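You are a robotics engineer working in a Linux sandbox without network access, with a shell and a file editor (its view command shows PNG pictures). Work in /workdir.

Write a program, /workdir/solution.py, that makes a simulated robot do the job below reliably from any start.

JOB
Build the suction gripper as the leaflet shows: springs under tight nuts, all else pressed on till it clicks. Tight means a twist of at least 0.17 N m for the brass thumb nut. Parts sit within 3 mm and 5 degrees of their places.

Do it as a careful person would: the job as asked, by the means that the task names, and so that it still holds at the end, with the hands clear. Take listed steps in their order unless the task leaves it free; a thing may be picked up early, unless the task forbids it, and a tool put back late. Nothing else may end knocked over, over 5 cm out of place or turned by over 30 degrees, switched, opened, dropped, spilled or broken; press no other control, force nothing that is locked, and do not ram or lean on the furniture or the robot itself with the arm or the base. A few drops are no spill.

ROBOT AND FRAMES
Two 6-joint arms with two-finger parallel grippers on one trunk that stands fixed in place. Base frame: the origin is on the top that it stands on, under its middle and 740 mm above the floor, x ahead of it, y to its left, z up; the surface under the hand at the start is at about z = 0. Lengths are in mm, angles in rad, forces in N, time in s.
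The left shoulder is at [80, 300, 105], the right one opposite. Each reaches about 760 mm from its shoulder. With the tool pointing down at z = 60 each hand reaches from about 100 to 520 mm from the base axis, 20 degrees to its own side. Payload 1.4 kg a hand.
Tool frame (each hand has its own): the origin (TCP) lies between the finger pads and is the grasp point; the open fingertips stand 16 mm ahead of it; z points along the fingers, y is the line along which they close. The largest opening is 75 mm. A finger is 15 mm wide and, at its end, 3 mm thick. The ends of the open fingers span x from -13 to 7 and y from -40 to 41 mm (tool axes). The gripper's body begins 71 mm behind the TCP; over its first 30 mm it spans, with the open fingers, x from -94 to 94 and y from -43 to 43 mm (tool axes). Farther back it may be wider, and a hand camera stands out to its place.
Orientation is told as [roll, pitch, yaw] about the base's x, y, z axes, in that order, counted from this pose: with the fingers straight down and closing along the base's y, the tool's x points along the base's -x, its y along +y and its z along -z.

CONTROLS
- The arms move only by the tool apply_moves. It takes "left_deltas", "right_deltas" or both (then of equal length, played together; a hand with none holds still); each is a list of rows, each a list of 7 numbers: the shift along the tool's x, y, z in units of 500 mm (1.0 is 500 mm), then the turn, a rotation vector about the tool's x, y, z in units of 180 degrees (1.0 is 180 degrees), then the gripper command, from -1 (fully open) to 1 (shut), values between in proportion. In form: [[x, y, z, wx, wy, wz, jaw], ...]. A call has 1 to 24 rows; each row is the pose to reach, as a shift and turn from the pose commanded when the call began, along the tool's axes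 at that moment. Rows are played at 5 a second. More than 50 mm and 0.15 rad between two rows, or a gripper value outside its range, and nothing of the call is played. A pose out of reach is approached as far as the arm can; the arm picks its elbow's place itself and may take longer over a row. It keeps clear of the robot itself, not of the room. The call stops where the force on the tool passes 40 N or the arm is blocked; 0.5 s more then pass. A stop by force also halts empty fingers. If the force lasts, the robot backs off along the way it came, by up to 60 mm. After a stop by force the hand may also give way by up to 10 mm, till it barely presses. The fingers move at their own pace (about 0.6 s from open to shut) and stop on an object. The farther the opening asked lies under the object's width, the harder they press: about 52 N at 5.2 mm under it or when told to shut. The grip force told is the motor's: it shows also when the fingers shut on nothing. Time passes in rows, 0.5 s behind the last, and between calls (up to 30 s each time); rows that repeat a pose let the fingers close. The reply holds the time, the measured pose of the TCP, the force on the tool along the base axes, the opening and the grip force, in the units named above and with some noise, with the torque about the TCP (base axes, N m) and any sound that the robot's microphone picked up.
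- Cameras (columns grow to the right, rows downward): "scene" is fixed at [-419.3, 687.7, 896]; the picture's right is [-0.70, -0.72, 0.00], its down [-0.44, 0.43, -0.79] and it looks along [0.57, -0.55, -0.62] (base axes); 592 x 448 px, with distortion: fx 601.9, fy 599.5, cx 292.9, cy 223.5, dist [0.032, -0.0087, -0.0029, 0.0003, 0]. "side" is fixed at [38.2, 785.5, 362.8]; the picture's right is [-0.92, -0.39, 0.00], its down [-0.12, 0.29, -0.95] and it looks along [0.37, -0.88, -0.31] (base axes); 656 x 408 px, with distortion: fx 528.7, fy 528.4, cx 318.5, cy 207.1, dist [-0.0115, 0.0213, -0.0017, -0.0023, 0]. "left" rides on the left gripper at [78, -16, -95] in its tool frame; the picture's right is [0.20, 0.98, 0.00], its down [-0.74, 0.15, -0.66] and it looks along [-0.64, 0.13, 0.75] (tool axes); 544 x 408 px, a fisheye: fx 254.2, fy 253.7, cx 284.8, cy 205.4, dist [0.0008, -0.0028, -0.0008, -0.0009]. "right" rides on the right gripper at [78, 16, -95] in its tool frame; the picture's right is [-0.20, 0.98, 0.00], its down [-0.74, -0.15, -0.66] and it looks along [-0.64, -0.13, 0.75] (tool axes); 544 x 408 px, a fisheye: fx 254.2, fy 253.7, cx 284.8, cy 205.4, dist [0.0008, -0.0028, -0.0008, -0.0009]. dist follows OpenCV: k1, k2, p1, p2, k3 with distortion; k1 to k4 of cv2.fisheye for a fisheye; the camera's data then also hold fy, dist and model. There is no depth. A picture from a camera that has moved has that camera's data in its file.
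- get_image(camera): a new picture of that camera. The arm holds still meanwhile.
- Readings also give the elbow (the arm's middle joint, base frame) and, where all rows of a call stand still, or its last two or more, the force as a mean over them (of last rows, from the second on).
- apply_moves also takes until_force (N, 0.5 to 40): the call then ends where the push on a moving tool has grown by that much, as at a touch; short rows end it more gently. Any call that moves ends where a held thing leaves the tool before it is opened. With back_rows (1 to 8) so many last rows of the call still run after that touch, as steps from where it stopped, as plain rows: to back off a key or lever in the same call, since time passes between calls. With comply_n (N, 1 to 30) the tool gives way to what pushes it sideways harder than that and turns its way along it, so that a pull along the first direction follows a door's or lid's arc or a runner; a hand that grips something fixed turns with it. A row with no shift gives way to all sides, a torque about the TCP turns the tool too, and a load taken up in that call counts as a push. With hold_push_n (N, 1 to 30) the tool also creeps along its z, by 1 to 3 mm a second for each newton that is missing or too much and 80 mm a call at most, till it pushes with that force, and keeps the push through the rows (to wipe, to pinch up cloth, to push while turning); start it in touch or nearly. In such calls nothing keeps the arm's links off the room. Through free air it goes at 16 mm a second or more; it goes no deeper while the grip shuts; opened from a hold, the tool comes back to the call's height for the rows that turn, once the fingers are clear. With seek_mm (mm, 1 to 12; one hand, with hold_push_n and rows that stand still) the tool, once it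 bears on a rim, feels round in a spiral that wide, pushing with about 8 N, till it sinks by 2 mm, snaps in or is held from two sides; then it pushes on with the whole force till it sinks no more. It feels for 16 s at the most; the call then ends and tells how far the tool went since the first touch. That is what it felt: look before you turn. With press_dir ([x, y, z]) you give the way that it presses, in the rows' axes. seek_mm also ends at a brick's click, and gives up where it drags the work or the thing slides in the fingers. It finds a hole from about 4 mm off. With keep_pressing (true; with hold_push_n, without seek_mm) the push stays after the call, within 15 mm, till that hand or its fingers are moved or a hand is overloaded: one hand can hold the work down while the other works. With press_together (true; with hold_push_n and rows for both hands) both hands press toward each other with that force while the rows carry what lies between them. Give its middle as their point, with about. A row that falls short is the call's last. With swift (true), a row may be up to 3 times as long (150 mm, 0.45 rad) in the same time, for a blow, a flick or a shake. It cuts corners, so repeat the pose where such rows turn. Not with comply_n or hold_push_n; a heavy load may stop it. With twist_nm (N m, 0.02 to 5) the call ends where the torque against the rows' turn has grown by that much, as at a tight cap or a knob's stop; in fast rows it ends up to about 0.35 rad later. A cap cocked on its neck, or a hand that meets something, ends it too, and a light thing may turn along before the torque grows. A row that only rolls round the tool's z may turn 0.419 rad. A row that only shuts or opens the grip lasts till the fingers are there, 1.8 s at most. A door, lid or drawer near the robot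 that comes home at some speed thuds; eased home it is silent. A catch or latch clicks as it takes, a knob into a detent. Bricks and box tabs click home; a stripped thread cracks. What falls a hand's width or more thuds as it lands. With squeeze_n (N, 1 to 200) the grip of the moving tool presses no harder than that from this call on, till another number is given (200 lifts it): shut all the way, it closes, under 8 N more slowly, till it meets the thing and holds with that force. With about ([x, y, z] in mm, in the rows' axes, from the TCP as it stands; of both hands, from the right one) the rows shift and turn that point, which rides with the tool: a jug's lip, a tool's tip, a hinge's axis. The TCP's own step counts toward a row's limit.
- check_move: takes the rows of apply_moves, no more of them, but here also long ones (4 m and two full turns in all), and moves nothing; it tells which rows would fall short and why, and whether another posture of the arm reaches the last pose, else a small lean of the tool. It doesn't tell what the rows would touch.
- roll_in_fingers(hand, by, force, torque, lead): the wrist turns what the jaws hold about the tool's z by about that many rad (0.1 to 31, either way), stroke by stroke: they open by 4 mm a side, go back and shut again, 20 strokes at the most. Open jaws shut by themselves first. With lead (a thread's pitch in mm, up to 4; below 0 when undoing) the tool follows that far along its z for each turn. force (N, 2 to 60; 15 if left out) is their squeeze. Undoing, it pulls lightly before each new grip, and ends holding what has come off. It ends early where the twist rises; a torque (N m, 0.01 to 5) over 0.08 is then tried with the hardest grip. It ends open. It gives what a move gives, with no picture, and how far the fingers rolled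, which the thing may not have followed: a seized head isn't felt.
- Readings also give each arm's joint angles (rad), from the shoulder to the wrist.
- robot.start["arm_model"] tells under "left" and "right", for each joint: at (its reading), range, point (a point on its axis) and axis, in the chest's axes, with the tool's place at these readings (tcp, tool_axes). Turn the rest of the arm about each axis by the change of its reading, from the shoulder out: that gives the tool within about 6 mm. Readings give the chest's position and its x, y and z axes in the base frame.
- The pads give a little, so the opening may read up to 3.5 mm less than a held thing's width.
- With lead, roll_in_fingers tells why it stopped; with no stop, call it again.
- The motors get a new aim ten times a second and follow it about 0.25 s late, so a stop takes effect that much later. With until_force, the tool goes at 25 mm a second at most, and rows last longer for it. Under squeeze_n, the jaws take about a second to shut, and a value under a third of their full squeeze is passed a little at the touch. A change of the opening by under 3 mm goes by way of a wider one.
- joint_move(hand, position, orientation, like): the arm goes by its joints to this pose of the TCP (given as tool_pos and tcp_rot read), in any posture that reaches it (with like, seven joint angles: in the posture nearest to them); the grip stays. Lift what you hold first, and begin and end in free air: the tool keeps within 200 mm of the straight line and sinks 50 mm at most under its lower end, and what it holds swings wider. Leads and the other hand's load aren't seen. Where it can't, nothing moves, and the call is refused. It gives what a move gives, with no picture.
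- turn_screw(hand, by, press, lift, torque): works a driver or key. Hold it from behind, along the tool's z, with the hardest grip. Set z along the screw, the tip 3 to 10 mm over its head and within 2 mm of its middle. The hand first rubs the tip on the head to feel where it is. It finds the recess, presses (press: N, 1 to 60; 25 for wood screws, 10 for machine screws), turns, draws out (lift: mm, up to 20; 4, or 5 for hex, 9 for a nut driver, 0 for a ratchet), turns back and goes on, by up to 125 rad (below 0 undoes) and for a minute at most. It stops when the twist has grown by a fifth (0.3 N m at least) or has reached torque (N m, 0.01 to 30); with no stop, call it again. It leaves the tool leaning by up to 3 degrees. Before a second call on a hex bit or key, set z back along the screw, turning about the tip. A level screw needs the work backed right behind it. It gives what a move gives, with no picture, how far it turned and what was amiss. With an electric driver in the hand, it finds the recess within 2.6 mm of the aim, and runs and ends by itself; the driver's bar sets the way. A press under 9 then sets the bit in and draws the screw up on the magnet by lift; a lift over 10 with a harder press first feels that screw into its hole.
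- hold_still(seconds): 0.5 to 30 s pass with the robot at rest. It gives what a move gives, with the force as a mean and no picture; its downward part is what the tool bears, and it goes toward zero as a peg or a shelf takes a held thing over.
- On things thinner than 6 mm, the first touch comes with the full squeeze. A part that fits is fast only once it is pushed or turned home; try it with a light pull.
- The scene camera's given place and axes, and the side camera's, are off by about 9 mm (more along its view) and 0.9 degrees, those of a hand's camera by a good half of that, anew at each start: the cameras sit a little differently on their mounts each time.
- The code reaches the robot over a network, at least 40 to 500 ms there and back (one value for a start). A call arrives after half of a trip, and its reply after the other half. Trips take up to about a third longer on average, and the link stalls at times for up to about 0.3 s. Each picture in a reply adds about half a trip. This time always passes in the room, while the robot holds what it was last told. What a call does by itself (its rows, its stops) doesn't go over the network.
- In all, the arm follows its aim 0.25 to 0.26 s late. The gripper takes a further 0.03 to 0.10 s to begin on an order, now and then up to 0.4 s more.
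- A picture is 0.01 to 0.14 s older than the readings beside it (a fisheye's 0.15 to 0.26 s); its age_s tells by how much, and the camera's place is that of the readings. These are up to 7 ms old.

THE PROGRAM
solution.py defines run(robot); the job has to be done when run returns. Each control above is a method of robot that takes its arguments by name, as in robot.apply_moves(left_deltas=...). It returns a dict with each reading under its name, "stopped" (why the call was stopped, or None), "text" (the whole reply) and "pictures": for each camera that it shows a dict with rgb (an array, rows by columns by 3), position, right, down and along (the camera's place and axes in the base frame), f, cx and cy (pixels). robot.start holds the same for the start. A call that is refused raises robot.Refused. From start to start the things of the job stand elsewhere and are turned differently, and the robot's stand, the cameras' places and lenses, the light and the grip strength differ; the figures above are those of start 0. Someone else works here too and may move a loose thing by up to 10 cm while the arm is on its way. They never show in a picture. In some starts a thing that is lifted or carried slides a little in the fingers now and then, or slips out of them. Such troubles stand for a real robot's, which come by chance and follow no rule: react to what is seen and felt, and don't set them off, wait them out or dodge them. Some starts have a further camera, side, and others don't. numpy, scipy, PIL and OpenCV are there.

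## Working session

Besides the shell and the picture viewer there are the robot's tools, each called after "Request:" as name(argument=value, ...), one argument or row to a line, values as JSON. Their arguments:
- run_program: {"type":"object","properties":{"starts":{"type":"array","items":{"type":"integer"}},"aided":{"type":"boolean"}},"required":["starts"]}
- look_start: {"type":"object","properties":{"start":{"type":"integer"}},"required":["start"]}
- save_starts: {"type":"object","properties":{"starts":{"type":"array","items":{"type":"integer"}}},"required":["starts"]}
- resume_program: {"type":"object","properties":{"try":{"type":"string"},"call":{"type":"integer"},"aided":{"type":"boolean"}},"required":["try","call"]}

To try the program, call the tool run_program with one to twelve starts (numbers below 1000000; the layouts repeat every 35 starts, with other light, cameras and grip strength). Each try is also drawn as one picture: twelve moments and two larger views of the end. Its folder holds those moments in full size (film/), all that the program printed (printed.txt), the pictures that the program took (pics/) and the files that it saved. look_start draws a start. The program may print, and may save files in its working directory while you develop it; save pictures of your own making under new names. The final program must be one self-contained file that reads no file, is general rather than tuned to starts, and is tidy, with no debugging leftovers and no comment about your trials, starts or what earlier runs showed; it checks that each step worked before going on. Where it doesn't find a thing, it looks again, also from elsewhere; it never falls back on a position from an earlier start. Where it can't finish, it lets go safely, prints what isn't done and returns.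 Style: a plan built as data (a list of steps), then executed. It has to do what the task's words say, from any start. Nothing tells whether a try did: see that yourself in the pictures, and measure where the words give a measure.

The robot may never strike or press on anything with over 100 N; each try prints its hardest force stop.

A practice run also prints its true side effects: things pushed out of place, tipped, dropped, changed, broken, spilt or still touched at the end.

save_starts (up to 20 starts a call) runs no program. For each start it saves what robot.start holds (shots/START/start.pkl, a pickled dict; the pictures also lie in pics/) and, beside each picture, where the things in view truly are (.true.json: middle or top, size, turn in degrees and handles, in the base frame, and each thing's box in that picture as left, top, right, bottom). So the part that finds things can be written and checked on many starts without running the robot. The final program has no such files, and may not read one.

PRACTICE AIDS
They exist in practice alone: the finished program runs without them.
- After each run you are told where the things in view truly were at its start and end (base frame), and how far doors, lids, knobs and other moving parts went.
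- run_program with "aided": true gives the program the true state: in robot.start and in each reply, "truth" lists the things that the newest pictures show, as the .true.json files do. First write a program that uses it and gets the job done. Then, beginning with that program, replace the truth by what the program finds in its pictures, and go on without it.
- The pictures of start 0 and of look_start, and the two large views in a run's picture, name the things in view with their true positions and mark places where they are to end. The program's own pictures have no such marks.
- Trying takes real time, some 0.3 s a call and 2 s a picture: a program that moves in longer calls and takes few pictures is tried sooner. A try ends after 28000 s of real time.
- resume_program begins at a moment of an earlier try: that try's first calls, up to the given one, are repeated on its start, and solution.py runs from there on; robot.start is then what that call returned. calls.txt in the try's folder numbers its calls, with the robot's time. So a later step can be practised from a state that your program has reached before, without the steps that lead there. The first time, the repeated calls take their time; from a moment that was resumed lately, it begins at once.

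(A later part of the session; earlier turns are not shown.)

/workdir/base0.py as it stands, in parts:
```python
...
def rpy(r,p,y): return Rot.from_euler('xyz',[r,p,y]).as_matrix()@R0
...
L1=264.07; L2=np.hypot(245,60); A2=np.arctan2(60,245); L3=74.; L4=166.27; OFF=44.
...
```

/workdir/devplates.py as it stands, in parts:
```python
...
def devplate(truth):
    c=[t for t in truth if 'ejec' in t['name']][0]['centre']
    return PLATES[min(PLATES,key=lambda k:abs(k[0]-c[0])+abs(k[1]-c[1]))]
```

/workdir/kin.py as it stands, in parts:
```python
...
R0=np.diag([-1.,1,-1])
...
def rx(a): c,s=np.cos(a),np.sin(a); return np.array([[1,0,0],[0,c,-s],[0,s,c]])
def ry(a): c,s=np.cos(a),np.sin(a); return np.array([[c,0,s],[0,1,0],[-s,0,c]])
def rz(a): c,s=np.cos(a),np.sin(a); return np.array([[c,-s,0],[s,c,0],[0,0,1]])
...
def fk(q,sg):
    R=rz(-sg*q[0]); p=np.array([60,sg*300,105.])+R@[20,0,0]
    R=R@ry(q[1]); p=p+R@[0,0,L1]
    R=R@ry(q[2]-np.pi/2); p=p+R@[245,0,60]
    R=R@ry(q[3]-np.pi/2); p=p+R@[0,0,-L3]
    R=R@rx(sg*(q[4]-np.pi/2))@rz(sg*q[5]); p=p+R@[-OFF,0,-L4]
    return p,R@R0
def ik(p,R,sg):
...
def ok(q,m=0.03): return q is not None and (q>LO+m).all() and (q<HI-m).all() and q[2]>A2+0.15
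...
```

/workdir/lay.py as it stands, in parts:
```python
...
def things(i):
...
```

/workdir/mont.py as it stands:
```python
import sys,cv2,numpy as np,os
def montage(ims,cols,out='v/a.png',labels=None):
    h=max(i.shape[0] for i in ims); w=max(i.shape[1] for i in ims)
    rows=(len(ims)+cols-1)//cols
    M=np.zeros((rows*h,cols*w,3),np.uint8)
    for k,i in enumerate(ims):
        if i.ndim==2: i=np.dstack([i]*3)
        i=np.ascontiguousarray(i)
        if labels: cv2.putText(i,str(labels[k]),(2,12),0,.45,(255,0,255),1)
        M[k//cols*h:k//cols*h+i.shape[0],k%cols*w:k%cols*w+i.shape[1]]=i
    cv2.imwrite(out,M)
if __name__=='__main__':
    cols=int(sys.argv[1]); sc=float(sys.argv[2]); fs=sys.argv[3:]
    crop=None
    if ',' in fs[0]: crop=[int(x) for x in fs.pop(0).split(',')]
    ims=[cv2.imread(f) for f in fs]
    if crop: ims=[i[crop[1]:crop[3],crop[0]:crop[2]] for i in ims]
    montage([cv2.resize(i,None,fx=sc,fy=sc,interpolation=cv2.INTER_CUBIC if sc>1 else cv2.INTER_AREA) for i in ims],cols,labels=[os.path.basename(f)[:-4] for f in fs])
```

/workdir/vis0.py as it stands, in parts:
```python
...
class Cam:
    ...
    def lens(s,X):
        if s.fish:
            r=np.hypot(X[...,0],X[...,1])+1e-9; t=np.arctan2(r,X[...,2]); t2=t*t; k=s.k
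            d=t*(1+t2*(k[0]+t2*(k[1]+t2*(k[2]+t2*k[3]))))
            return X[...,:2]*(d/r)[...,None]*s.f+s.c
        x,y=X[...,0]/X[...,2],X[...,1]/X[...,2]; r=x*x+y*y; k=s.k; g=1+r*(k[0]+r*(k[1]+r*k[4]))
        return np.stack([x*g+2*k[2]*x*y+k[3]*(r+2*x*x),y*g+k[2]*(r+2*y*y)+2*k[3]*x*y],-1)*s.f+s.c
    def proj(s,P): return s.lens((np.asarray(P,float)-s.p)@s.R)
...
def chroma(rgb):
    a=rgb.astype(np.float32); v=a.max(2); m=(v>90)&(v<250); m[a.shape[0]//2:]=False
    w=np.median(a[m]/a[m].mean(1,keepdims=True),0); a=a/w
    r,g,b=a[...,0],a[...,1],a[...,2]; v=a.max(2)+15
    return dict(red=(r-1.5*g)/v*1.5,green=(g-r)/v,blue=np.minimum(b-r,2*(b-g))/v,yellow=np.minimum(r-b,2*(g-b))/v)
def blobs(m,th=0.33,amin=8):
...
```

```bash
cd /workdir; for s in 1 3 5 7; do echo == $s; ls -la --time-style=full-iso runs/006_start$s | head -12; wc -l runs/006_start$s/out.txt; tail -n 2 runs/006_start$s/out.txt; ls -lt --time-style=full-iso runs/006_start$s/pics | head -3; ls runs/006_start$s/pics | wc -l; tail -n 2 runs/006_start$s/calls.txt; done; ps aux --sort=-%cpu | head -8
```

```text
== 1
total 24
drwxr-xr-x 4 agent agent 4096 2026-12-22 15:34:20.320916369 +0000 .
drwxr-xr-x 9 agent agent 4096 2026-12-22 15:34:21.580916422 +0000 ..
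drwxr-xr-x 2 agent agent 4096 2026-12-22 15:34:51.764917696 +0000 .link
-rw-r--r-- 1 agent agent    0 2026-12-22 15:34:20.320916369 +0000 out.txt
drwxr-xr-x 2 agent agent 4096 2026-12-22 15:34:51.762989354 +0000 pics
-rw-r--r-- 1 agent agent    0 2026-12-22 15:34:19.970348744 +0000 printed.txt
-rw-r--r-- 1 agent agent 6870 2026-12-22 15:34:19.416886408 +0000 solution.py
0 runs/006_start1/out.txt
total 5060
-rw-r--r-- 1 agent agent    273 1970-01-01 00:00:00.000000000 +0000 000_left.json
-rw-r--r-- 1 agent agent 272888 1970-01-01 00:00:00.000000000 +0000 000_left.png
36
== 3
total 24
drwxr-xr-x 4 agent agent 4096 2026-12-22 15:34:20.784916389 +0000 .
drwxr-xr-x 9 agent agent 4096 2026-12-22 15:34:21.580916422 +0000 ..
drwxr-xr-x 2 agent agent 4096 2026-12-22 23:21:04.178685892 +0000 .link
-rw-r--r-- 1 agent agent    0 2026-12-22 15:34:20.784916389 +0000 out.txt
drwxr-xr-x 2 agent agent 4096 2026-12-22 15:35:26.438420646 +0000 pics
-rw-r--r-- 1 agent agent    0 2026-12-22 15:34:20.419338125 +0000 printed.txt
-rw-r--r-- 1 agent agent 6870 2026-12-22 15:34:19.907817029 +0000 solution.py
0 runs/006_start3/out.txt
total 9584
-rw-r--r-- 1 agent agent    273 1970-01-01 00:00:00.000000000 +0000 000_left.json
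-rw-r--r-- 1 agent agent 300624 1970-01-01 00:00:00.000000000 +0000 000_left.png
64
== 5
total 56
drwxr-xr-x 4 agent agent  4096 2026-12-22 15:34:22.480916460 +0000 .
drwxr-xr-x 9 agent agent  4096 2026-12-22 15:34:21.580916422 +0000 ..
drwxr-xr-x 2 agent agent 16384 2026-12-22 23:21:05.886685964 +0000 .link
-rw-r--r-- 1 agent agent 16400 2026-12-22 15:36:36.692922121 +0000 out.txt
drwxr-xr-x 2 agent agent  4096 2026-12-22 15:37:29.452125752 +0000 pics
-rw-r--r-- 1 agent agent     0 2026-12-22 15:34:22.108916445 +0000 printed.txt
-rw-r--r-- 1 agent agent  6870 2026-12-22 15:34:21.587305410 +0000 solution.py
114 runs/006_start5/out.txt
go1 0.3s r 220.2 p [352.8  76.3 181. ] p-c [2.9 4.4 4.8] dq [ 10  -8  -2 -26  21 -13] F [ 0.1 -0.4 -0.3] M [0.05, -0.03, 0.01] gap 75.0 0.0  
go2 0.4s r 221.3 p [355.   73.1 179.3] p-c [2.4 3.4 6.1] dq [  8 -12  -1 -22  17 -11] F [1.  0.6 0.8] M [-0.01, -0.01, 0.01] gaptotal 24320
-rw-r--r-- 1 agent agent    272 1970-01-01 00:00:00.000000000 +0000 000_left.json
-rw-r--r-- 1 agent agent 264600 1970-01-01 00:00:00.000000000 +0000 000_left.png
176
== 7
total 66012
drwxr-xr-x 4 agent agent     4096 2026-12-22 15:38:55.796927988 +0000 .
drwxr-xr-x 9 agent agent     4096 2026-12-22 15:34:21.580916422 +0000 ..
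-rw-r--r-- 1 agent agent     6613 1970-01-01 00:00:00.000000000 +0000 calls.txt
drwxr-xr-x 2 agent agent     4096 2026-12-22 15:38:54.668927941 +0000 film
-rw-r--r-- 1 agent agent  1443654 1970-01-01 00:00:00.000000000 +0000 film.png
-rw-r--r-- 1 agent agent 65960104 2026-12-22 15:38:43.472927469 +0000 log.pkl
-rw-r--r-- 1 agent agent   116984 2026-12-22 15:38:43.480927469 +0000 moves.pkl
-rw-r--r-- 1 agent agent    28041 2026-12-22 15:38:43.279000597 +0000 out.txt
drwxr-xr-x 2 agent agent    12288 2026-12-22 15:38:41.598656155 +0000 pics
-rw-r--r-- 1 agent agent        0 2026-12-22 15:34:19.588659731 +0000 printed.txt
-rw-r--r-- 1 agent agent     6870 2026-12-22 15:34:18.976255373 +0000 solution.py
195 runs/006_start7/out.txt
go2 0.5s r 495.2 p [171.4  66.2 159.5] p-c [ 2.4  1.9 -4.7] dq [ -1  23 -12   4   6 -11] F [ 0.5  1.8 -0.4] M [-0.01, 0.0, 0.02] gap 75.1 0.1  
go19 1.6s r 500.7 p [ 206.4 -525.8  190. ] p-c [ 6.4 -5.8  0. ] dq [ -1  18 -13 -19 -11  16] F [ 0.8 -1.3  0.1] M [-0.02, -0.09, 0.0] gap 75.1 0.1  
total 28788
-rw-r--r-- 1 agent agent    272 1970-01-01 00:00:00.000000000 +0000 000_left.json
-rw-r--r-- 1 agent agent 264730 1970-01-01 00:00:00.000000000 +0000 000_left.png
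204
290 495.7 s get_image
291 500.7 s apply_moves
USER       PID %CPU %MEM    VSZ   RSS TTY      STAT START   TIME COMMAND
root      1545  0.4  0.0      0     0 ?        I    23:21   0:00 [kworker/1:0-events]
root         1  0.2  0.3  65232 12996 ?        S<Ll 15:20   1:06 /process_api --firecracker-init --addr 0.0.0.0:2024 --max-ws-buffer-size 32768 --block-local-connections --log-vsock-port 5002 --control-vsock-port 5001 --listen-vsock-port 2024 --tcp-readiness-only --auth-required
root      1612  0.1  0.0      0     0 ?        I    23:21   0:00 [kdamond.0]
root      1539  0.0  0.0      0     0 ?        I    15:39   0:01 [kworker/0:0-events]
root      1529  0.0  0.0      0     0 ?        I    15:38   0:01 [kworker/1:2-cgroup_pidlist_destroy]
root        15  0.0  0.0      0     0 ?        I    15:20   0:00 [rcu_preempt]tail: cannot open 'runs/006_start1/calls.txt' for reading: No such file or directory
tail: cannot open 'runs/006_start3/calls.txt' for reading: No such file or directory
tail: cannot open 'runs/006_start5/calls.txt' for reading: No such file or directory
```

```bash
cd /workdir; cat > t4.py <<'E'
from kin import *
import json,devplates,lay
def pose(sg,p,lean,spin):
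    az=np.arctan2(p[1]-sg*300,p[0]-60); return np.array(p,float),rz(az)@ry(-lean)@rz(spin)@R0
for s in (1,3):
    T=json.load(open(f'shots/{s}/pics/000_scene.true.json'))['things']
    C=np.array(devplates.devplate(lay.things(s)),float); rng=np.random.default_rng(int(T[0]['centre'][0])); sg=1
    cur=pose(sg,[300,450,170],.2,0); n=0; rej=0
    while n<36 and rej<20000:
        rej+=1
        p=np.r_[C+rng.uniform(-1,1,2)*([110,160] if n<26 else [200,450]),rng.uniform(150,200)]
        P=pose(sg,p,rng.uniform(-.15,.5),rng.uniform(-1.9,1.9)); P=(P[0],P[1]@rx(rng.uniform(-.2,.2)))
        if not ok(ik(*P,sg),.06) or np.hypot(p[0]-60,p[1]-300*sg)<180: continue
        q0=ik(*cur,sg); q1=ik(*P,sg)
        if min(fk(q0+(q1-q0)*t,sg)[0][2] for t in np.linspace(0,1,10))<148: continue
        cur=P; n+=1; rej=0
        if n%6==0:
            for k in range(8):
                q=ik(*cur,sg)+rng.normal(size=6)*[.01,.02,.02,.02,.015,.015]
                if ok(q,.05): cur=fk(q,sg)
    print(s,'poses',n,'rejections in a row',rej,'z now',cur[0][2])
E
timeout 100 python3 t4.py
cat > t5.py <<'E'
import pickle,numpy as np
np.set_printoptions(precision=0,suppress=True,linewidth=200)
M=pickle.load(open('runs/006_start7/moves.pkl','rb'))
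M=[m for m in M if m['arm']=='left']
for a,b in list(zip(M,M[1:]))[12:56]:
    print(b['tag'][:4],' '.join('%5.0f %5.0f %4.0f |'%(1000*(b['qc'][j]-a['qc'][j]),1000*(b['q'][j]-a['q'][j]),1000*(b['qc'][j]-b['q'][j])) for j in range(6)))
E
timeout 60 python3 t5.py
```

```text
1 poses 6 rejections in a row 20000 z now 135.25261013087717
3 poses 18 rejections in a row 20000 z now 143.57559273246588
go17    48    49    7 |  -170  -175  -29 |   304   304   21 |  -132  -133  -23 |   -96   -57  -20 |  2021  1994   14 |
go4     24    21   11 |   -44   -45  -28 |    31    33   19 |  -123  -125  -21 |   -23   -26  -17 |  -173  -147  -13 |
go1      3     4   10 |    19     2  -11 |   -31     0  -12 |    29     1    7 |    12    -2   -3 |    12     0   -1 |
go2     12    14    9 |    12     0    2 |   -29   -21  -20 |   -12    -1   -3 |   -18     0  -21 |    -9    -2   -8 |
go1      5     0   14 |    28    17   13 |   -30   -40  -10 |   -25    -4  -24 |    -1    -7  -15 |     7    -2    1 |
go2      2     5   11 |   -13     0   -0 |     6    -2   -2 |     5     0  -19 |   -13    -9  -18 |    17     6   12 |
go1    -16    -5   -0 |    -1    -2    0 |    -2     2   -6 |     6     0  -13 |    13     0   -5 |    -9     0    4 |
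go2     -2     0   -2 |    10     2    9 |    31     3   22 |   -14    -3  -24 |     9     0    4 |     2     0    6 |
go1     -9    -4   -7 |    10     2   16 |   -20     2    0 |    -1    -4  -20 |     2     0    6 |    32    21   17 |
go2     -9    -9   -7 |    14    12   18 |     5     2    3 |    -2    -7  -16 |    -5     0    1 |    21    24   14 |
go19   -53   -54   -7 |   645   641   22 | -1002  -990   -8 |   576   517   43 |   -21   -14   -6 | -2299 -2271  -13 |
go13  -165  -164   -8 |  -518  -461  -35 |   782   746   27 |  -441  -370  -28 |   -58   -43  -21 |  1278  1252   13 |
go8    -79   -82   -5 |  -201  -209  -27 |   185   193   20 |    14     7  -21 |    70    26   23 |   749   745   17 |
go24   414   400    9 |   402   354   21 |  -447  -403  -24 |   -61   -65  -17 |   143   146   19 | -2587 -2557  -13 |
go8    -23    -7   -7 |    48    47   22 |   -84   -91  -17 |   262   225   21 |   -23   -10    7 |   651   621   16 |
go15  -270  -271   -6 |  -159  -101  -36 |   227   189   21 |   -59   -17  -22 |  -225  -203  -15 |  1430  1432   14 |
go1      2     0   -3 |    21     0  -15 |   -12     2    7 |   -14   -12  -24 |    10     0   -6 |   -52   -20  -18 |
go2      8     4    1 |     4     0  -11 |   -27    -2  -19 |   -18   -25  -16 |    15     4    5 |   -12   -15  -15 |
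go1      7     2    6 |     6     0   -5 |    -1    -2  -17 |    -3    -2  -17 |    -3    -2    4 |    -7    -2  -20 |
go2      2     0    8 |    17     1   11 |   -41   -40  -19 |    28     2    9 |    33    19   19 |   -24   -31  -13 |
go1     12    14    6 |     2     0   13 |    15    -3   -1 |    -1     0    8 |   -16     0    2 |    10     1   -4 |
go2      2     0    8 |    10     2   21 |   -19     0  -20 |    -3    -2    8 |    15     2   16 |   -23   -12  -14 |
go1      4     1   11 |   -32    -2   -9 |    19    -4    4 |    46    27   27 |   -20    -3   -1 |    -1    -3  -12 |
go2      7     9    8 |   -18     0  -27 |    20    11   13 |     7    15   19 |    -3     0   -4 |    17     3    2 |
go6    269   272    5 |   -47   -50  -24 |   144   151    6 |   -53   -22  -11 |   115    92   20 |   751   738   15 |
go13    63    58   10 |   -25   -14  -36 |   -85   -66  -13 |   146   124   11 |    65    68   17 | -1383 -1351  -17 |
go16  -487  -473   -4 |   195   138   22 |  -210  -202  -21 |    10     3   18 |    -6     0   12 |  1362  1330   15 |
go6    134   126    4 |  -572  -536  -14 |   641   598   22 |   -33     9  -24 |   -95   -66  -18 |   323   325   13 |
go21   390   384   10 |  -123  -119  -18 |    66    72   17 |  -180  -185  -19 |   209   174   17 | -2172 -2143  -15 |
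go5     52    54    7 |   521   484   19 |  -586  -543  -27 |   141    99   23 |   -50   -17  -16 |   256   225   16 |
go1     12    12    8 |   -15     1    3 |     1    -7  -19 |    14    16   21 |    -4     0  -20 |     1     9    8 |
go2    -18    -5   -6 |    -0    -1    4 |    -8    -3  -24 |    18    19   21 |    -3    -9  -14 |     2     0   10 |
go1     16     5    5 |   -26     0  -22 |     2    -9  -13 |   -25     2   -6 |    -8    -5  -16 |    -3     0    7 |
go2     -9    -5    1 |    15     0   -7 |   -14    -4  -24 |    -6    -2  -10 |     1    -2  -13 |    -2     0    5 |
go1      4     1    4 |   -14     0  -21 |    25     0    1 |    10     2   -2 |     9     0   -4 |     7     1   11 |
go2     -1     2    1 |     3     0  -17 |    11     0   12 |    24    10   13 |    11     2    5 |    -4     2    5 |
go1      5     2    4 |   -19    -2  -34 |     6    -1   19 |    -3     0    9 |    -0     0    4 |    -1     0    4 |
go2     -9    -5    0 |    -9   -14  -29 |    -4     1   14 |     4     0   13 |     6     0   10 |    -3    -2    3 |
go4    -78   -75   -3 |   145   113    3 |   -58   -36   -8 |  -154  -117  -24 |    50    40   20 |  -322  -305  -14 |
go9     59    43   13 |  -436  -410  -23 |   647   624   15 |  -199  -206  -17 |   -81   -47  -14 |  -782  -785  -11 |
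go6    -57   -38   -6 |   648   606   19 |  -941  -909  -17 |   370   332   21 |   -58   -58  -14 |   229   204   14 |
go5    198   185    7 |  -302  -265  -19 |   356   327   12 |   -18    19  -16 |    95    60   20 |   481   481   14 |
go15  -457  -445   -5 |  -298  -288  -28 |   469   459   22 |  -122  -115  -23 |   -98   -63  -14 |  1354  1351   17 |
go13   -28   -25   -8 |   440   398   14 |  -608  -578   -7 |     1   -24    2 |   100    68   18 | -1439 -1406  -16 |
```

```bash
cd /workdir; cat > t6.py <<'E'
from vis0 import *
import lay,devplates,glob,json
from scipy.optimize import least_squares
np.set_printoptions(precision=2,suppress=True,linewidth=200)
FE=np.array([(0,24,53.5),(0,-38,54.5),(-50,0,54),(50,0,54),(-45,-85,97.5),(-45,85,97.5),(45,85,97.5),(45,-85,97.5)],float)
OUT={}
for st in(7,5,3):
  s0=pickle.load(open(f'shots/{st}/start.pkl','rb'))
  T=[t for t in lay.things(st) if t['name'] in('blanking cap','brass thumb nut','silencer')]
  P=np.vstack([FE+[*devplates.devplate(lay.things(st)),0],[t['centre'] for t in T]]); col=['blue']+['yellow']*7+['red' if 'cap' in t['name'] else 'yellow' for t in T]
  for n,sg in(('left',1),('right',-1)):
    c0=Cam(s0['pictures'][n]); Rt=rpy(*s0[n+'_tcp_rot']); mp=Rt.T@(c0.p-s0[n+'_tool_pos']); mR=Rt.T@c0.R
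    cams=[];Q=[]
    for f in sorted(glob.glob(f'runs/006_start{st}/pics/*{n}.json'))[8:]:
        d=json.load(open(f)); d['rgb']=cv2.imread(f[:-4]+'png')[...,::-1]; c=Cam(d); R=c.R@mR.T; q=ik(c.p-R@mp,R,sg)
        if q is not None: cams.append(c); Q.append(q)
    if len(cams)<10: continue
    B=[{k:blobs(m) for k,m in chroma(c.rgb).items() if k!='green'} for c in cams]
    def pose(x,q):
        p,R=fk(q+x[:6]/57.3,sg); return p+R@(mp+x[6:9]),R@Rot.from_rotvec(x[9:12]/57.3).as_matrix()@mR
    def assoc(i,p,R,gate):
        uv=cams[i].lens((P-p)@R); js=[];us=[]
        for j in range(len(P)):
            b=B[i][col[j]]
            if len(b)==0: continue
            d=np.linalg.norm(b[:,:2]-uv[j],axis=1); k=d.argmin()
            if d[k]<gate: js.append(j); us.append(b[k,:2])
        return js,np.array(us).reshape(-1,2)
    x=np.zeros(12)
    for gate in(25,15,8,5):
        obs=[assoc(i,*pose(x,q),gate) for i,q in enumerate(Q)]
        def res(x):
            out=[x/([5]*6+[5]*3+[.5]*3)]
            for c,q,(js,us) in zip(cams,Q,obs):
                p,R=pose(x,q); out.append((c.lens((P[js]-p)@R)-us).ravel())
            return np.concatenate(out)
        r=least_squares(res,x,loss='cauchy',f_scale=gate/5,max_nfev=20); x=r.x
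    print(st,n,len(cams),x,np.median(abs(r.fun)))
    good=[]
    for i,q in enumerate(Q):
        p,R=pose(x,q)
        for gate in(5,2.5,1.2):
            js,us=assoc(i,p,R,gate)
            d=least_squares(lambda d:np.r_[(cams[i].lens((P[js]-p-d[:3])@Rot.from_rotvec(d[3:]/57.3).as_matrix()@R)-us).ravel(),d/[30,30,30,6,6,6]],np.zeros(6),loss='cauchy',f_scale=gate/4,max_nfev=20).x
            p=p+d[:3]; R=Rot.from_rotvec(d[3:]/57.3).as_matrix()@R
        cams[i].rgb=None
        good.append((q,p,R,js,us,cams[i]))
    OUT[st,n]=(good,P,mp,mR,x)
pickle.dump(OUT,open('calib.pkl','wb'))
E
timeout 300 python3 t6.py
cat > t7.py <<'E'
from vis0 import *
from scipy.optimize import least_squares
np.set_printoptions(precision=2,suppress=True,linewidth=220)
OUT=pickle.load(open('calib.pkl','rb'))
def levers(q,sg):
    q=q.copy(); q[0]=0; p,R=fk(q,sg); g=p+R@[-44,0,-110]-[80,sg*300,105]
    e=L1*np.sin(q[1]); w=e+L2*np.sin(q[1]+q[2]-A2); h=g[0]-w
    return np.array([e,w-e,h,g[1]])/250
for (st,n),(good,P,mp,mR,x0) in OUT.items():
  sg=1 if n=='left' else -1
  LV=[levers(g[0],sg) for g in good]
  for name,use in(('off',[]),('flex',[0]),('flex+base',[0,1]),('flex+scale',[0,2]),('all',[0,1,2])):
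    sig=np.r_[[5]*6,[5]*3,[.5]*3,[5 if 0 in use else 1e-4]*5,np.array([5,5,5,1,1])*(1 if 1 in use else 1e-4),[2 if 2 in use else 1e-4]*6]
    def res(x):
        x=x*sig; out=[x/sig*.3]
        for (q,_,_,js,us,c),l in zip(good,LV):
            dq=x[:6]+[0,x[12]*l[0]+x[13]*(l[1]+.6*l[2]),x[14]*(l[1]+.6*l[2]),x[15]*l[2],x[16]*l[3],0]+x[22:28]*(q-[.5,.5,1.2,1.2,1.57,0])
            p,R=fk(q+dq/57.3,sg); Rb=rx(x[20]/57.3)@ry(x[21]/57.3); b=np.array([60,300*sg,0]); p=Rb@(p-b)+b+x[17:20]; R=Rb@R
            p,R=p+R@(mp+x[6:9]),R@Rot.from_rotvec(x[9:12]/57.3).as_matrix()@mR
            out.append((c.lens((P[js]-p)@R)-us).ravel())
        return np.concatenate(out)
    r=least_squares(res,np.zeros(28),max_nfev=6); x=r.x*sig
    print(st,n,name,'rms %.2f'%np.sqrt(np.mean(r.fun**2)),x[:6],x[6:12],x[12:17],x[17:22] if 1 in use else '',x[22:] if 2 in use else '')
E
timeout 300 python3 t7.py
```

```text
7 left 42 [-1.94  2.59 -0.79  4.57 -0.02 -2.78 -9.93  4.31  6.02  0.59  0.18 -0.02] 1.3362188440573846
7 right 42 [ 0.82 -0.76  0.86 -1.9  -0.33  1.05  1.55  6.93  5.58  0.3  -1.12 -0.04] 0.974665296770624
5 left 42 [  1.04   0.62   0.85  -1.63   1.47   0.17   9.05  -0.63 -16.59  -0.44   0.13   0.01] 1.0288444977867357
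5 right 28 [ 1.17 -0.03  1.68 -3.73 -0.04  2.22 -4.02  0.82 -4.01  0.15 -1.02 -0.01] 1.1639254056233526
3 left 21 [ 0.2   0.77  0.41 -0.33  0.56 -0.7  -4.16  2.43 -5.44 -0.57  0.19 -0.03] 0.6546093764248155
7 left off rms 2.60 [-2.09  2.47 -0.94  4.81 -0.08 -2.69] [-7.98  4.44  7.32  0.73  0.13 -0.05] [-0.  0.  0.  0.  0.]  
7 left flex rms 2.49 [ -2.11   9.73 -16.67   7.82   0.03  -2.76] [-7.56  4.99 16.31  1.01 -0.01 -0.06] [-0.69 -6.11 11.99 -2.59 -1.59]  
7 left flex+base rms 1.02 [ 0.49  0.26 -0.73  4.72 -0.52 -0.66] [-6.    3.52  5.56  0.54  0.07 -0.05] [ 0.44  0.06  2.15 -1.51 -7.05] [26.23  3.94 -4.74  0.2  -0.93] 
7 left flex+scale rms 2.36 [ -1.71  16.14 -30.61   8.03  -0.13  -2.82] [-8.19  5.05 15.84  0.89 -0.06 -0.06] [  6.23 -15.44  25.19  -5.68  -1.79]  [-0.95 -8.34 -1.11  1.3  -0.79  0.06]
7 left all rms 0.99 [ 0.78 -2.53  4.6   4.45 -0.54 -0.63] [-6.16  3.6   5.67  0.57  0.12 -0.05] [ 1.36  2.87 -3.4  -0.69 -4.37] [24.31  7.02 -3.47  0.2  -0.96] [-0.58 -1.19  0.12 -1.02 -0.86  0.02]
7 right off rms 1.77 [ 0.92 -0.77  1.04 -2.01 -0.28  1.12] [ 0.34  5.8   4.9   0.18 -1.   -0.11] [ 0. -0. -0. -0.  0.]  
7 right flex rms 1.55 [ 0.95 -6.93  6.71 -3.21 -0.24  1.12] [-1.72  5.66  3.65  0.18 -0.59 -0.11] [ 1.36  4.79 -3.99  1.17  1.05]  
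7 right flex+base rms 0.75 [-0.17  2.64 -4.18 -1.72 -0.47  0.38] [-1.75  4.64 11.12 -0.08 -0.42 -0.1 ] [ 0.47 -2.34  3.41  0.7   7.74] [-9.6  -0.32  1.82 -0.02 -0.61] 
7 right flex+scale rms 1.33 [ 0.61 -1.16  0.16 -2.23 -0.46  0.95] [-1.15  6.11  6.5   0.27 -0.59 -0.12] [ 1.14 -0.18  1.05  1.1   1.07]  [ 0.92  0.84  0.5   0.62 -0.63 -0.03]
7 right all rms 0.73 [-0.18  1.3  -3.54 -0.96 -0.44  0.36] [-1.66  4.62 10.67 -0.09 -0.46 -0.1 ] [ 1.26 -1.52  2.21 -0.39 -0.55] [-9.96 -0.26 -1.28 -0.04 -0.55] [-0.06 -1.17 -0.21 -0.81 -1.73 -0.1 ]
5 left off rms 1.50 [ 1.01  0.71  1.04 -1.84  1.39  0.17] [  8.66  -0.9  -17.57  -0.56   0.13  -0.01] [ 0. -0. -0. -0. -0.]  
5 left flex rms 1.41 [ 1.01  3.68 -4.44 -1.31  1.41  0.16] [  7.72  -1.07 -14.66  -0.54   0.41  -0.  ] [ 0.75 -3.52  5.21 -2.25 -4.84]  
5 left flex+base rms 1.06 [ 0.14  2.04 -3.42 -0.8   1.29 -0.34] [  8.28   0.01 -13.17  -0.23   0.29  -0.02] [ 0.4  -1.6   3.1  -0.73 -4.42] [-5.1  -1.92 -3.61  0.28 -0.61] 
5 left flex+scale rms 1.41 [ 1.04  2.71 -1.91 -1.14  1.42  0.17] [  7.61  -1.09 -13.97  -0.54   0.43   0.  ] [-0.85 -1.94  2.81 -2.48 -0.96]  [-0.05  1.54 -0.09 -0.78 -1.02  0.02]
5 left all rms 1.04 [ 0.23  2.38 -2.28 -1.43  1.3  -0.35] [  8.28  -0.09 -12.04  -0.24   0.27  -0.02] [-1.09 -1.11  2.58 -1.14 -2.31] [-6.41 -0.71  0.47  0.23 -0.63] [-0.28  0.87 -0.39 -0.42 -0.75  0.01]
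5 right off rms 1.86 [ 1.11 -0.15  2.34 -4.43 -0.15  2.29] [-5.43  1.61 -7.08  0.42 -0.66 -0.03] [ 0. -0. -0. -0.  0.]  
5 right flex rms 1.54 [ 1.25 -5.37  8.83 -5.32  0.11  2.33] [-7.15  1.09 -6.7   0.34 -0.21 -0.02] [ 1.08  3.7  -4.94  0.79  7.96]  
5 right flex+base rms 0.94 [ 0.06  0.39 -2.85 -2.95 -0.14  1.49] [-6.68 -0.17  1.87  0.03 -0.29  0.  ] [ 0.7  -0.97  3.12 -0.75  5.3 ] [-9.    0.15 -1.81 -0.59 -0.77] 
5 right flex+scale rms 1.51 [ 1.21 -7.62  7.85 -6.77  0.11  2.33] [ -7.32   0.98 -13.22   0.3   -0.17  -0.02] [ 7.34  3.13 -3.11  1.1   1.96]  [ 0.03 -6.27  0.21  1.87 -0.22  0.11]
5 right all rms 0.90 [ 0.38  2.49 -5.08 -4.22 -0.05  1.49] [-6.74 -0.33  5.78 -0.03 -0.28  0.  ] [ 1.46 -2.23  5.32  1.33  3.07] [-12.28  -3.11   6.26  -0.2   -1.01] [-0.77 -1.03  0.11  1.07 -1.3  -0.01]
3 left off rms 1.14 [ 0.21  0.89  0.32 -0.25  0.65 -0.61] [-3.77  2.95 -5.66 -0.39  0.09 -0.05] [-0.  0.  0.  0.  0.]  
3 left flex rms 1.08 [ 0.22  2.12 -4.92  0.95  0.65 -0.59] [-4.37  3.1   1.65 -0.38  0.2  -0.05] [ 0.19 -1.56  3.85  1.02 -3.61]  
3 left flex+base rms 0.77 [ 0.05  4.36 -4.72  1.15  0.47 -0.6 ] [-4.68  4.79  2.34  0.01  0.17 -0.08] [ 0.41 -3.54  3.85  1.78 -6.76] [ 3.46 -2.03 -3.94  0.14 -1.42] 
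3 left flex+scale rms 0.97 [ 0.39 -3.78 -4.76  0.74  0.78 -0.5 ] [-4.23  3.37  1.33 -0.34  0.09 -0.05] [13.7  -2.47  3.81  1.5  -0.07]  [ -0.38 -14.09  -0.15   0.14  -0.99  -0.18]
3 left all rms 0.74 [ 0.07  6.41 -6.07  0.57  0.53 -0.59] [-4.28  4.92  3.17  0.04  0.1  -0.09] [-0.87 -4.73  5.54  1.81 -1.08] [ 2.37 -1.75 -0.53  0.09 -1.44] [-0.12  0.88 -0.24  0.33 -1.3  -0.15]
```

```bash
cd /workdir; cat > t7.py <<'E'
from vis0 import *
from scipy.optimize import least_squares
np.set_printoptions(precision=2,suppress=True,linewidth=220)
OUT=pickle.load(open('calib.pkl','rb'))
def rv(w): return cv2.Rodrigues(np.array(w,float)/57.3)[0]
def levers(q,sg):
    q=q.copy(); q[0]=0; p,R=fk(q,sg); g=p+R@[-44,0,-110]-[80,sg*300,105]
    e=L1*np.sin(q[1]); w=e+L2*np.sin(q[1]+q[2]-A2); h=g[0]-w
    return np.array([e,w-e,h,g[1]])/250
def fk2(q,sg,W,T):
    R=rv(W[0])@rz(-sg*q[0])@rv(W[1]); p=np.array([60,sg*300,105.])+T[0]+R@([20,0,0]+T[1])
    R=R@ry(q[1])@rv(W[2]); p=p+R@([0,0,L1]+T[2])
    R=R@ry(q[2]-np.pi/2)@rv(W[3]); p=p+R@([245,0,60]+T[3])
    R=R@ry(q[3]-np.pi/2)@rv(W[4]); p=p+R@([0,0,-L3]+T[4])
    R=R@rx(sg*(q[4]-np.pi/2))@rv(W[5]); p=p+R@T[5]; R=R@rz(sg*q[5]); p=p+R@[-OFF,0,-L4]
    return p,R@R0
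for (st,n),(good,P,mp,mR,x0) in OUT.items():
  sg=1 if n=='left' else -1
  D=[np.zeros(6)]+[np.sign(b[0]-a[0])*(abs(b[0]-a[0]).max()>.2) for a,b in zip(good,good[1:])]
  E=[np.sqrt(np.mean((c.lens((P[js]-p)@R)-us)**2)) for q,p,R,js,us,c in good]
  keep=[i for i,g in enumerate(good) if len(g[3])>=7 and E[i]<.4 and D[i].any()]
  print(st,n,len(keep),'of',len(good),np.median(E).round(2))
  good=[good[i] for i in keep]; D=[D[i] for i in keep]
  LV=[levers(g[0],sg) for g in good]
  for use in('','f','fb','fbw','fbt','fbs','fbwt'):
    e=lambda k:1 if k in use else 1e-5
    sig=np.r_[[3]*6,[5]*3,[.5]*3,[1*e('f')]*5,[1*e('b')]*6,[.5*e('w')]*18,[2*e('t')]*18,[1*e('s')]*6]
    def res(x):
        x=x*sig; out=[x/sig*.5]
        for (q,_,_,js,us,c),l,d in zip(good,LV,D):
            dq=x[:6]+[0,x[12]*l[0]+x[13]*(l[1]+.6*l[2]),x[14]*(l[1]+.6*l[2]),x[15]*l[2],x[16]*l[3],0]+x[17:23]*d+x[59:65]*(q-[.5,.5,1.2,1.2,1.57,0])
            p,R=fk2(q+dq/57.3,sg,x[23:41].reshape(6,3),x[41:59].reshape(6,3))
            p,R=p+R@(mp+x[6:9]),R@rv(x[9:12])@mR
            out.append((c.lens((P[js]-p)@R)-us).ravel())
        return np.concatenate(out)
    r=least_squares(res,np.zeros(len(sig)),max_nfev=5,method='lm'); x=r.x*sig
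    x=np.zeros(len(sig))
    for it in range(3):
        f=res(x); J=np.array([(res(x+1e-4*v)-f)/1e-4 for v in np.eye(len(x))]).T; x=x-np.linalg.lstsq(J,f,rcond=None)[0]
    f=res(x); x=x*sig
    print('  ',use,'rms %.2f'%np.sqrt(np.mean(f[len(x):]**2)),x[:6],x[6:12],x[12:17],x[17:23] if use=='fb' else '',x[59:] if 's' in use else '')
E
timeout 300 python3 t7.py
```

```text
7 left 23 of 42 nan
    rms 2.68 [-2.1   2.23 -0.59  4.56 -0.07 -2.65] [-7.73  4.24  7.4   0.67  0.06  0.  ] [-0.  0.  0.  0.  0.]  
   f rms 2.52 [ -2.06   6.53 -13.01   6.79   0.12  -2.69] [-7.2   4.58 11.57  0.92 -0.16 -0.  ] [-0.48 -3.34  9.85 -3.93  4.59]  
   fb rms 2.07 [ -2.19   6.73 -11.57   6.39  -0.16  -2.86] [-6.83  5.09 10.42  0.75 -0.16 -0.01] [-0.77 -3.31  8.67 -3.49  5.56] [-0.26 -0.23 -0.31 -0.07 -0.17 -0.04] 
   fbw rms 1.34 [-1.75  6.14 -6.71  3.97 -6.05 -2.57] [-7.47  3.1  19.09  0.21 -0.04  0.03] [-0.06 -2.23  4.95  1.92 -4.75]  
   fbt rms 0.67 [ 0.32 -0.17 -0.44  4.63 -0.14 -0.91] [-5.45  3.75  3.86  0.49 -0.04 -0.04] [ 0.33  0.88  1.13 -0.12 -0.67]  
   fbs rms 2.03 [-1.91  6.04 -8.48  6.39 -0.13 -2.83] [-7.15  5.27  9.23  0.76 -0.14 -0.01] [-2.67 -2.03  6.3  -5.85  0.27]  [-0.51  0.76 -0.88 -1.71  1.08  0.  ]
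   fbwt rms 0.44 [-0.02  0.6   0.05  4.33 -0.55 -0.31] [-5.84  3.2   6.18  0.42 -0.03 -0.04] [ 0.42  0.17  0.86  1.17 -1.88]  
7 right 23 of 42 nan
    rms 1.53 [ 1.11 -1.36  1.95 -2.71 -0.07  1.36] [-0.57  5.31  3.18 -0.03 -0.88 -0.08] [ 0. -0. -0. -0.  0.]  
   f rms 1.34 [ 1.06 -3.65  4.07 -3.2  -0.15  1.27] [-1.83  5.64  2.72  0.13 -0.62 -0.09] [ 1.29  1.73 -1.38  0.14  2.17]  
   fb rms 1.29 [ 1.11 -3.7   2.77 -2.97 -0.11  1.32] [-1.75  5.52  3.98  0.08 -0.68 -0.09] [ 1.2   1.72 -0.32  0.2  -0.94] [ 0.02  0.03 -0.03  0.   -0.11 -0.17] 
   fbw rms 1.07 [ 0.25 -6.38  4.07 -2.74 -1.68  0.3 ] [-1.32  4.45  3.54 -0.15 -0.74 -0.09] [ 1.15  3.3  -1.84  0.39 -0.16]  
   fbt rms 0.48 [-0.31 -0.38 -1.72 -1.93 -0.2   0.13] [-1.19  4.21  5.47 -0.15 -0.61 -0.09] [0.83 0.13 1.39 0.82 0.39]  
   fbs rms 1.07 [ 0.74 -0.53  0.13 -2.47 -0.4   1.09] [-1.22  6.08  5.4   0.26 -0.71 -0.1 ] [ 0.56 -0.44  1.36  0.61 -0.03]  [ 1.05  1.58  0.63  0.55  0.28 -0.12]
   fbwt rms 0.39 [-0.17 -0.18 -1.27 -2.32 -0.75  0.08] [-1.32  4.22  5.3  -0.17 -0.57 -0.09] [0.44 0.22 1.04 0.39 0.69]  
5 left 22 of 42 nan
    rms 1.41 [ 1.03  0.61  1.25 -2.03  1.37  0.26] [  7.97  -1.58 -18.31  -0.67   0.27   0.  ] [ 0.  0. -0. -0.  0.]  
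   f rms 1.36 [ 1.04 -1.07  1.16 -2.21  1.41  0.25] [  7.12  -1.47 -18.43  -0.63   0.45   0.  ] [ 0.56  1.08  0.57 -1.1  -0.08]  
   fb rms 0.93 [ 1.13  1.44 -1.67 -2.11  1.58  0.26] [  7.15  -1.55 -16.64  -0.59   0.36   0.01] [ 0.61 -1.44  3.28 -1.75  3.84] [-0.2  -0.09 -0.1   0.04 -0.14 -0.15] 
   fbw rms 0.63 [ 0.16  2.47 -0.86 -2.84  2.13  0.14] [  8.24  -0.39 -16.61  -0.3    0.18  -0.02] [ 0.71 -1.84  2.91 -1.05  2.77]  
   fbt rms 0.51 [ 0.27 -0.44  0.75 -3.03  1.86 -0.46] [ 8.43 -0.43 -9.43 -0.27  0.16 -0.  ] [ 0.5   0.56  1.5  -0.49 -0.36]  
   fbs rms 0.90 [ 1.04 -0.52  0.67 -0.95  1.55  0.26] [  7.32  -1.54 -13.38  -0.57   0.34   0.  ] [ 1.37 -0.02  0.47 -3.74  0.11]  [ 0.19 -0.86 -0.12 -2.03  0.46  0.02]
   fbwt rms 0.46 [-0.02 -0.29  0.3  -3.08  1.5  -0.28] [ 8.51 -0.44 -8.96 -0.28  0.15 -0.01] [ 0.29  1.19  1.62 -0.48 -0.96]  
5 right 15 of 28 0.25
    rms 1.82 [ 1.03 -0.35  2.08 -4.05 -0.26  2.18] [-5.03  0.62 -4.16  0.2  -0.86  0.03] [ 0. -0. -0. -0.  0.]  
   f rms 1.49 [ 1.09 -3.12  9.25 -5.52 -0.12  2.2 ] [-6.43  0.77 -7.8   0.28 -0.48  0.03] [ 0.77  1.89 -5.25  0.61  4.5 ]  
   fb rms 1.24 [ 1.27 -1.3   7.92 -5.32  0.09  2.36] [-6.12  0.57 -6.18  0.26 -0.45  0.04] [ 1.06  0.05 -4.24  1.04  0.23] [-0.09 -0.12 -0.05 -0.04 -0.26 -0.25] 
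   fbw rms 0.94 [ 0.24 -2.67  8.29 -3.78  1.21  2.85] [-6.53 -0.59 -7.75  0.   -0.39  0.07] [ 0.89  0.76 -4.96  0.42  1.6 ]  
   fbt rms 0.56 [-0.   -1.54 -0.01 -2.85  0.32  1.34] [-6.25  0.39  0.58  0.13 -0.4   0.01] [ 0.63  1.51 -0.25 -0.32  0.33]  
   fbs rms 1.22 [ 1.11 -1.8   7.3  -5.45  0.02  2.36] [-6.35  0.79 -7.13  0.3  -0.37  0.03] [ 1.85  0.27 -3.7   1.41 -0.11]  [ 0.3  -0.57  0.24  0.63  0.48  0.13]
   fbwt rms 0.39 [-0.11 -0.04  0.09 -3.05 -0.28  1.38] [-6.46  0.16  1.21  0.12 -0.37  0.02] [ 0.51  0.13 -0.03  0.11  0.25]  
3 left 13 of 21 0.24
    rms 1.14 [ 0.2   0.86  0.33 -0.21  0.63 -0.6 ] [-3.95  3.11 -5.39 -0.37  0.04 -0.04] [-0.  0.  0.  0.  0.]  
   f rms 1.07 [ 0.21 -0.57 -2.3   0.66  0.61 -0.59] [-4.5   3.07  0.14 -0.42  0.13 -0.04] [ 0.12  0.95  1.72  1.02 -1.65]  
   fb rms 0.76 [ 0.38 -0.99  0.34  0.44  0.91 -0.51] [-4.46  3.73 -0.43 -0.2   0.12 -0.05] [ 0.08  1.45 -0.69  1.72 -0.59] [-0.14  0.09  0.01 -0.11 -0.16 -0.17] 
   fbw rms 0.44 [-0.34 -0.14  1.28 -0.68  1.46 -0.4 ] [-4.39  4.97 -0.94  0.12  0.09 -0.08] [ 0.32  1.01 -0.72  1.38 -1.93]  
   fbt rms 0.66 [ 0.11 -2.5   0.3   0.05  1.23 -0.8 ] [-4.65  4.96 -1.23  0.13  0.15 -0.07] [ 0.54  2.15  0.46  0.67 -1.64]  
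   fbs rms 0.73 [ 0.45 -0.83 -0.18  0.44  0.98 -0.42] [-4.3   3.78 -1.08 -0.19  0.09 -0.06] [0.4  0.99 0.13 0.1  0.03]  [-0.09 -0.76 -0.43 -0.42  0.1  -0.16]
   fbwt rms 0.39 [-0.47  0.1   0.67 -0.54  0.65 -0.19] [-4.37  4.98 -0.43  0.14  0.07 -0.09] [ 0.48  0.39 -0.02  0.77 -0.86]  
numpy/_core/fromnumeric.py:3860: RuntimeWarning: Mean of empty slice.
  return _methods._mean(a, axis=axis, dtype=dtype,
numpy/_core/_methods.py:144: RuntimeWarning: invalid value encountered in scalar divide
  ret = ret.dtype.type(ret / rcount)
```

```bash
cd /workdir; python3 - <<'E'
s=open('t7.py').read()
s=s.replace("for use in('','f','fb','fbw','fbt','fbs','fbwt'):","for use in('fb0','fb1','fb4','fb0B','fb0Bt','fb0Bwts'):")
s=s.replace("    def res(x):","    for k in range(6):\n        if str(k) in use: sig[41+3*k:44+3*k]=15\n    if 'B' in use: sig[23:25]=1\n    def res(x):")
s=s.replace("    r=least_squares(res,np.zeros(len(sig)),max_nfev=5,method='lm'); x=r.x*sig\n","")
s=s.replace("x[17:23] if use=='fb' else '',x[59:] if 's' in use else '')","x[17:23],x[41:44],x[23:25]) if use=='fb0B' else print('  ',use,'rms %.2f'%np.sqrt(np.mean(f[len(x):]**2)))")
open('t7.py','w').write(s)
E
timeout 300 python3 t7.py 2>/dev/null
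```

```text
7 left 23 of 42 nan
   fb0 rms 0.74
   fb1 rms 1.87
   fb4 rms 1.87
   fb0B rms 0.48 [ 0.2   1.01 -0.03  4.6  -0.86 -0.83] [-5.66  3.6   7.44  0.43 -0.01 -0.04] [ 0.34  0.02  0.84  0.49 -3.31] [-0.19 -0.07  0.   -0.02 -0.14 -0.1 ] [22.54  4.82 -4.07] [ 0.12 -1.23]
   fb0Bt rms 0.47
   fb0Bwts rms 0.43
7 right 23 of 42 nan
   fb0 rms 0.53
   fb1 rms 1.21
   fb4 rms 1.22
   fb0B rms 0.45 [-0.29  1.34 -1.56 -2.49 -0.59  0.25] [-1.47  4.5   7.61 -0.09 -0.54 -0.09] [ 0.35 -0.79  1.39  0.54  1.43] [-0.14  0.02 -0.03 -0.03 -0.13 -0.12] [-11.96  -0.43   1.56] [-0.1  -0.66]
   fb0Bt rms 0.43
   fb0Bwts rms 0.39
5 left 22 of 42 nan
   fb0 rms 0.59
   fb1 rms 0.64
   fb4 rms 0.67
   fb0B rms 0.53 [ 0.3  -0.09  0.73 -2.9   1.4  -0.29] [ 8.48 -0.18 -9.65 -0.23  0.17 -0.01] [ 0.47  0.61  1.3   0.42 -0.84] [-0.19 -0.06 -0.08  0.05 -0.14 -0.19] [-6.7  -1.05  8.14] [-0.08 -0.82]
   fb0Bt rms 0.47
   fb0Bwts rms 0.45
5 right 15 of 28 0.25
   fb0 rms 0.59
   fb1 rms 0.98
   fb4 rms 1.00
   fb0B rms 0.45 [ 0.01 -0.53  0.68 -3.24 -0.12  1.49] [-6.42  0.23  0.09  0.11 -0.37  0.02] [ 0.59  0.62 -0.44 -0.28  0.55] [-0.13 -0.08 -0.04 -0.11 -0.09 -0.19] [-11.58   0.25  -2.41] [-0.36 -0.84]
   fb0Bt rms 0.44
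   fb0Bwts rms 0.39
3 left 13 of 21 0.24
   fb0 rms 0.73
   fb1 rms 0.69
   fb4 rms 0.69
   fb0B rms 0.45 [ 0.08  0.74  0.46  0.36  0.54 -0.58] [-4.51  4.93 -2.97  0.08  0.12 -0.08] [ 0.09  0.43 -0.56  1.09 -2.75] [-0.12 -0.06 -0.03 -0.07 -0.1  -0.14] [-0.09 -1.43 -4.23] [ 0.1  -1.43]
   fb0Bt rms 0.44
   fb0Bwts rms 0.37
```

```bash
cd /workdir; cat > t8.py <<'E'
from vis0 import *
from mont import montage
log=pickle.load(open('runs/006_start7/log.pkl','rb'))
ims=[]
for n in('left','right'):
    E=[e for e in log if e['arm']==n][:6]
    for k in(0,3,5):
        im=E[k]['pic']['rgb'][130:408,130:430,::-1]
        im=(255*(im/255.)**.6).astype(np.uint8)
        ims.append(cv2.resize(im,None,fx=2,fy=2,interpolation=cv2.INTER_CUBIC))
for f,b in(('runs/005_start0/pics/048_side.png',None),):
    pass
for s,b in((7,(360,0,510,139)),(9,None),(32,None)):
    d=pickle.load(open(f'shots/{s}/start.pkl','rb')); c=Cam(d['pictures']['side' if s!=7 else 'scene']); u,v=c.proj(np.array(d['left_tool_pos' if s!=32 else 'right_tool_pos'])+[10,0,50]).astype(int)
    im=c.rgb[max(0,v-70):v+69,max(0,u-75):u+75,::-1]; im=(255*(im/255.)**.6).astype(np.uint8)
    ims.append(cv2.resize(im,None,fx=4,fy=4,interpolation=cv2.INTER_CUBIC))
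montage(ims,3)
E
timeout 100 python3 t8.py
```

```text
(no output)
```

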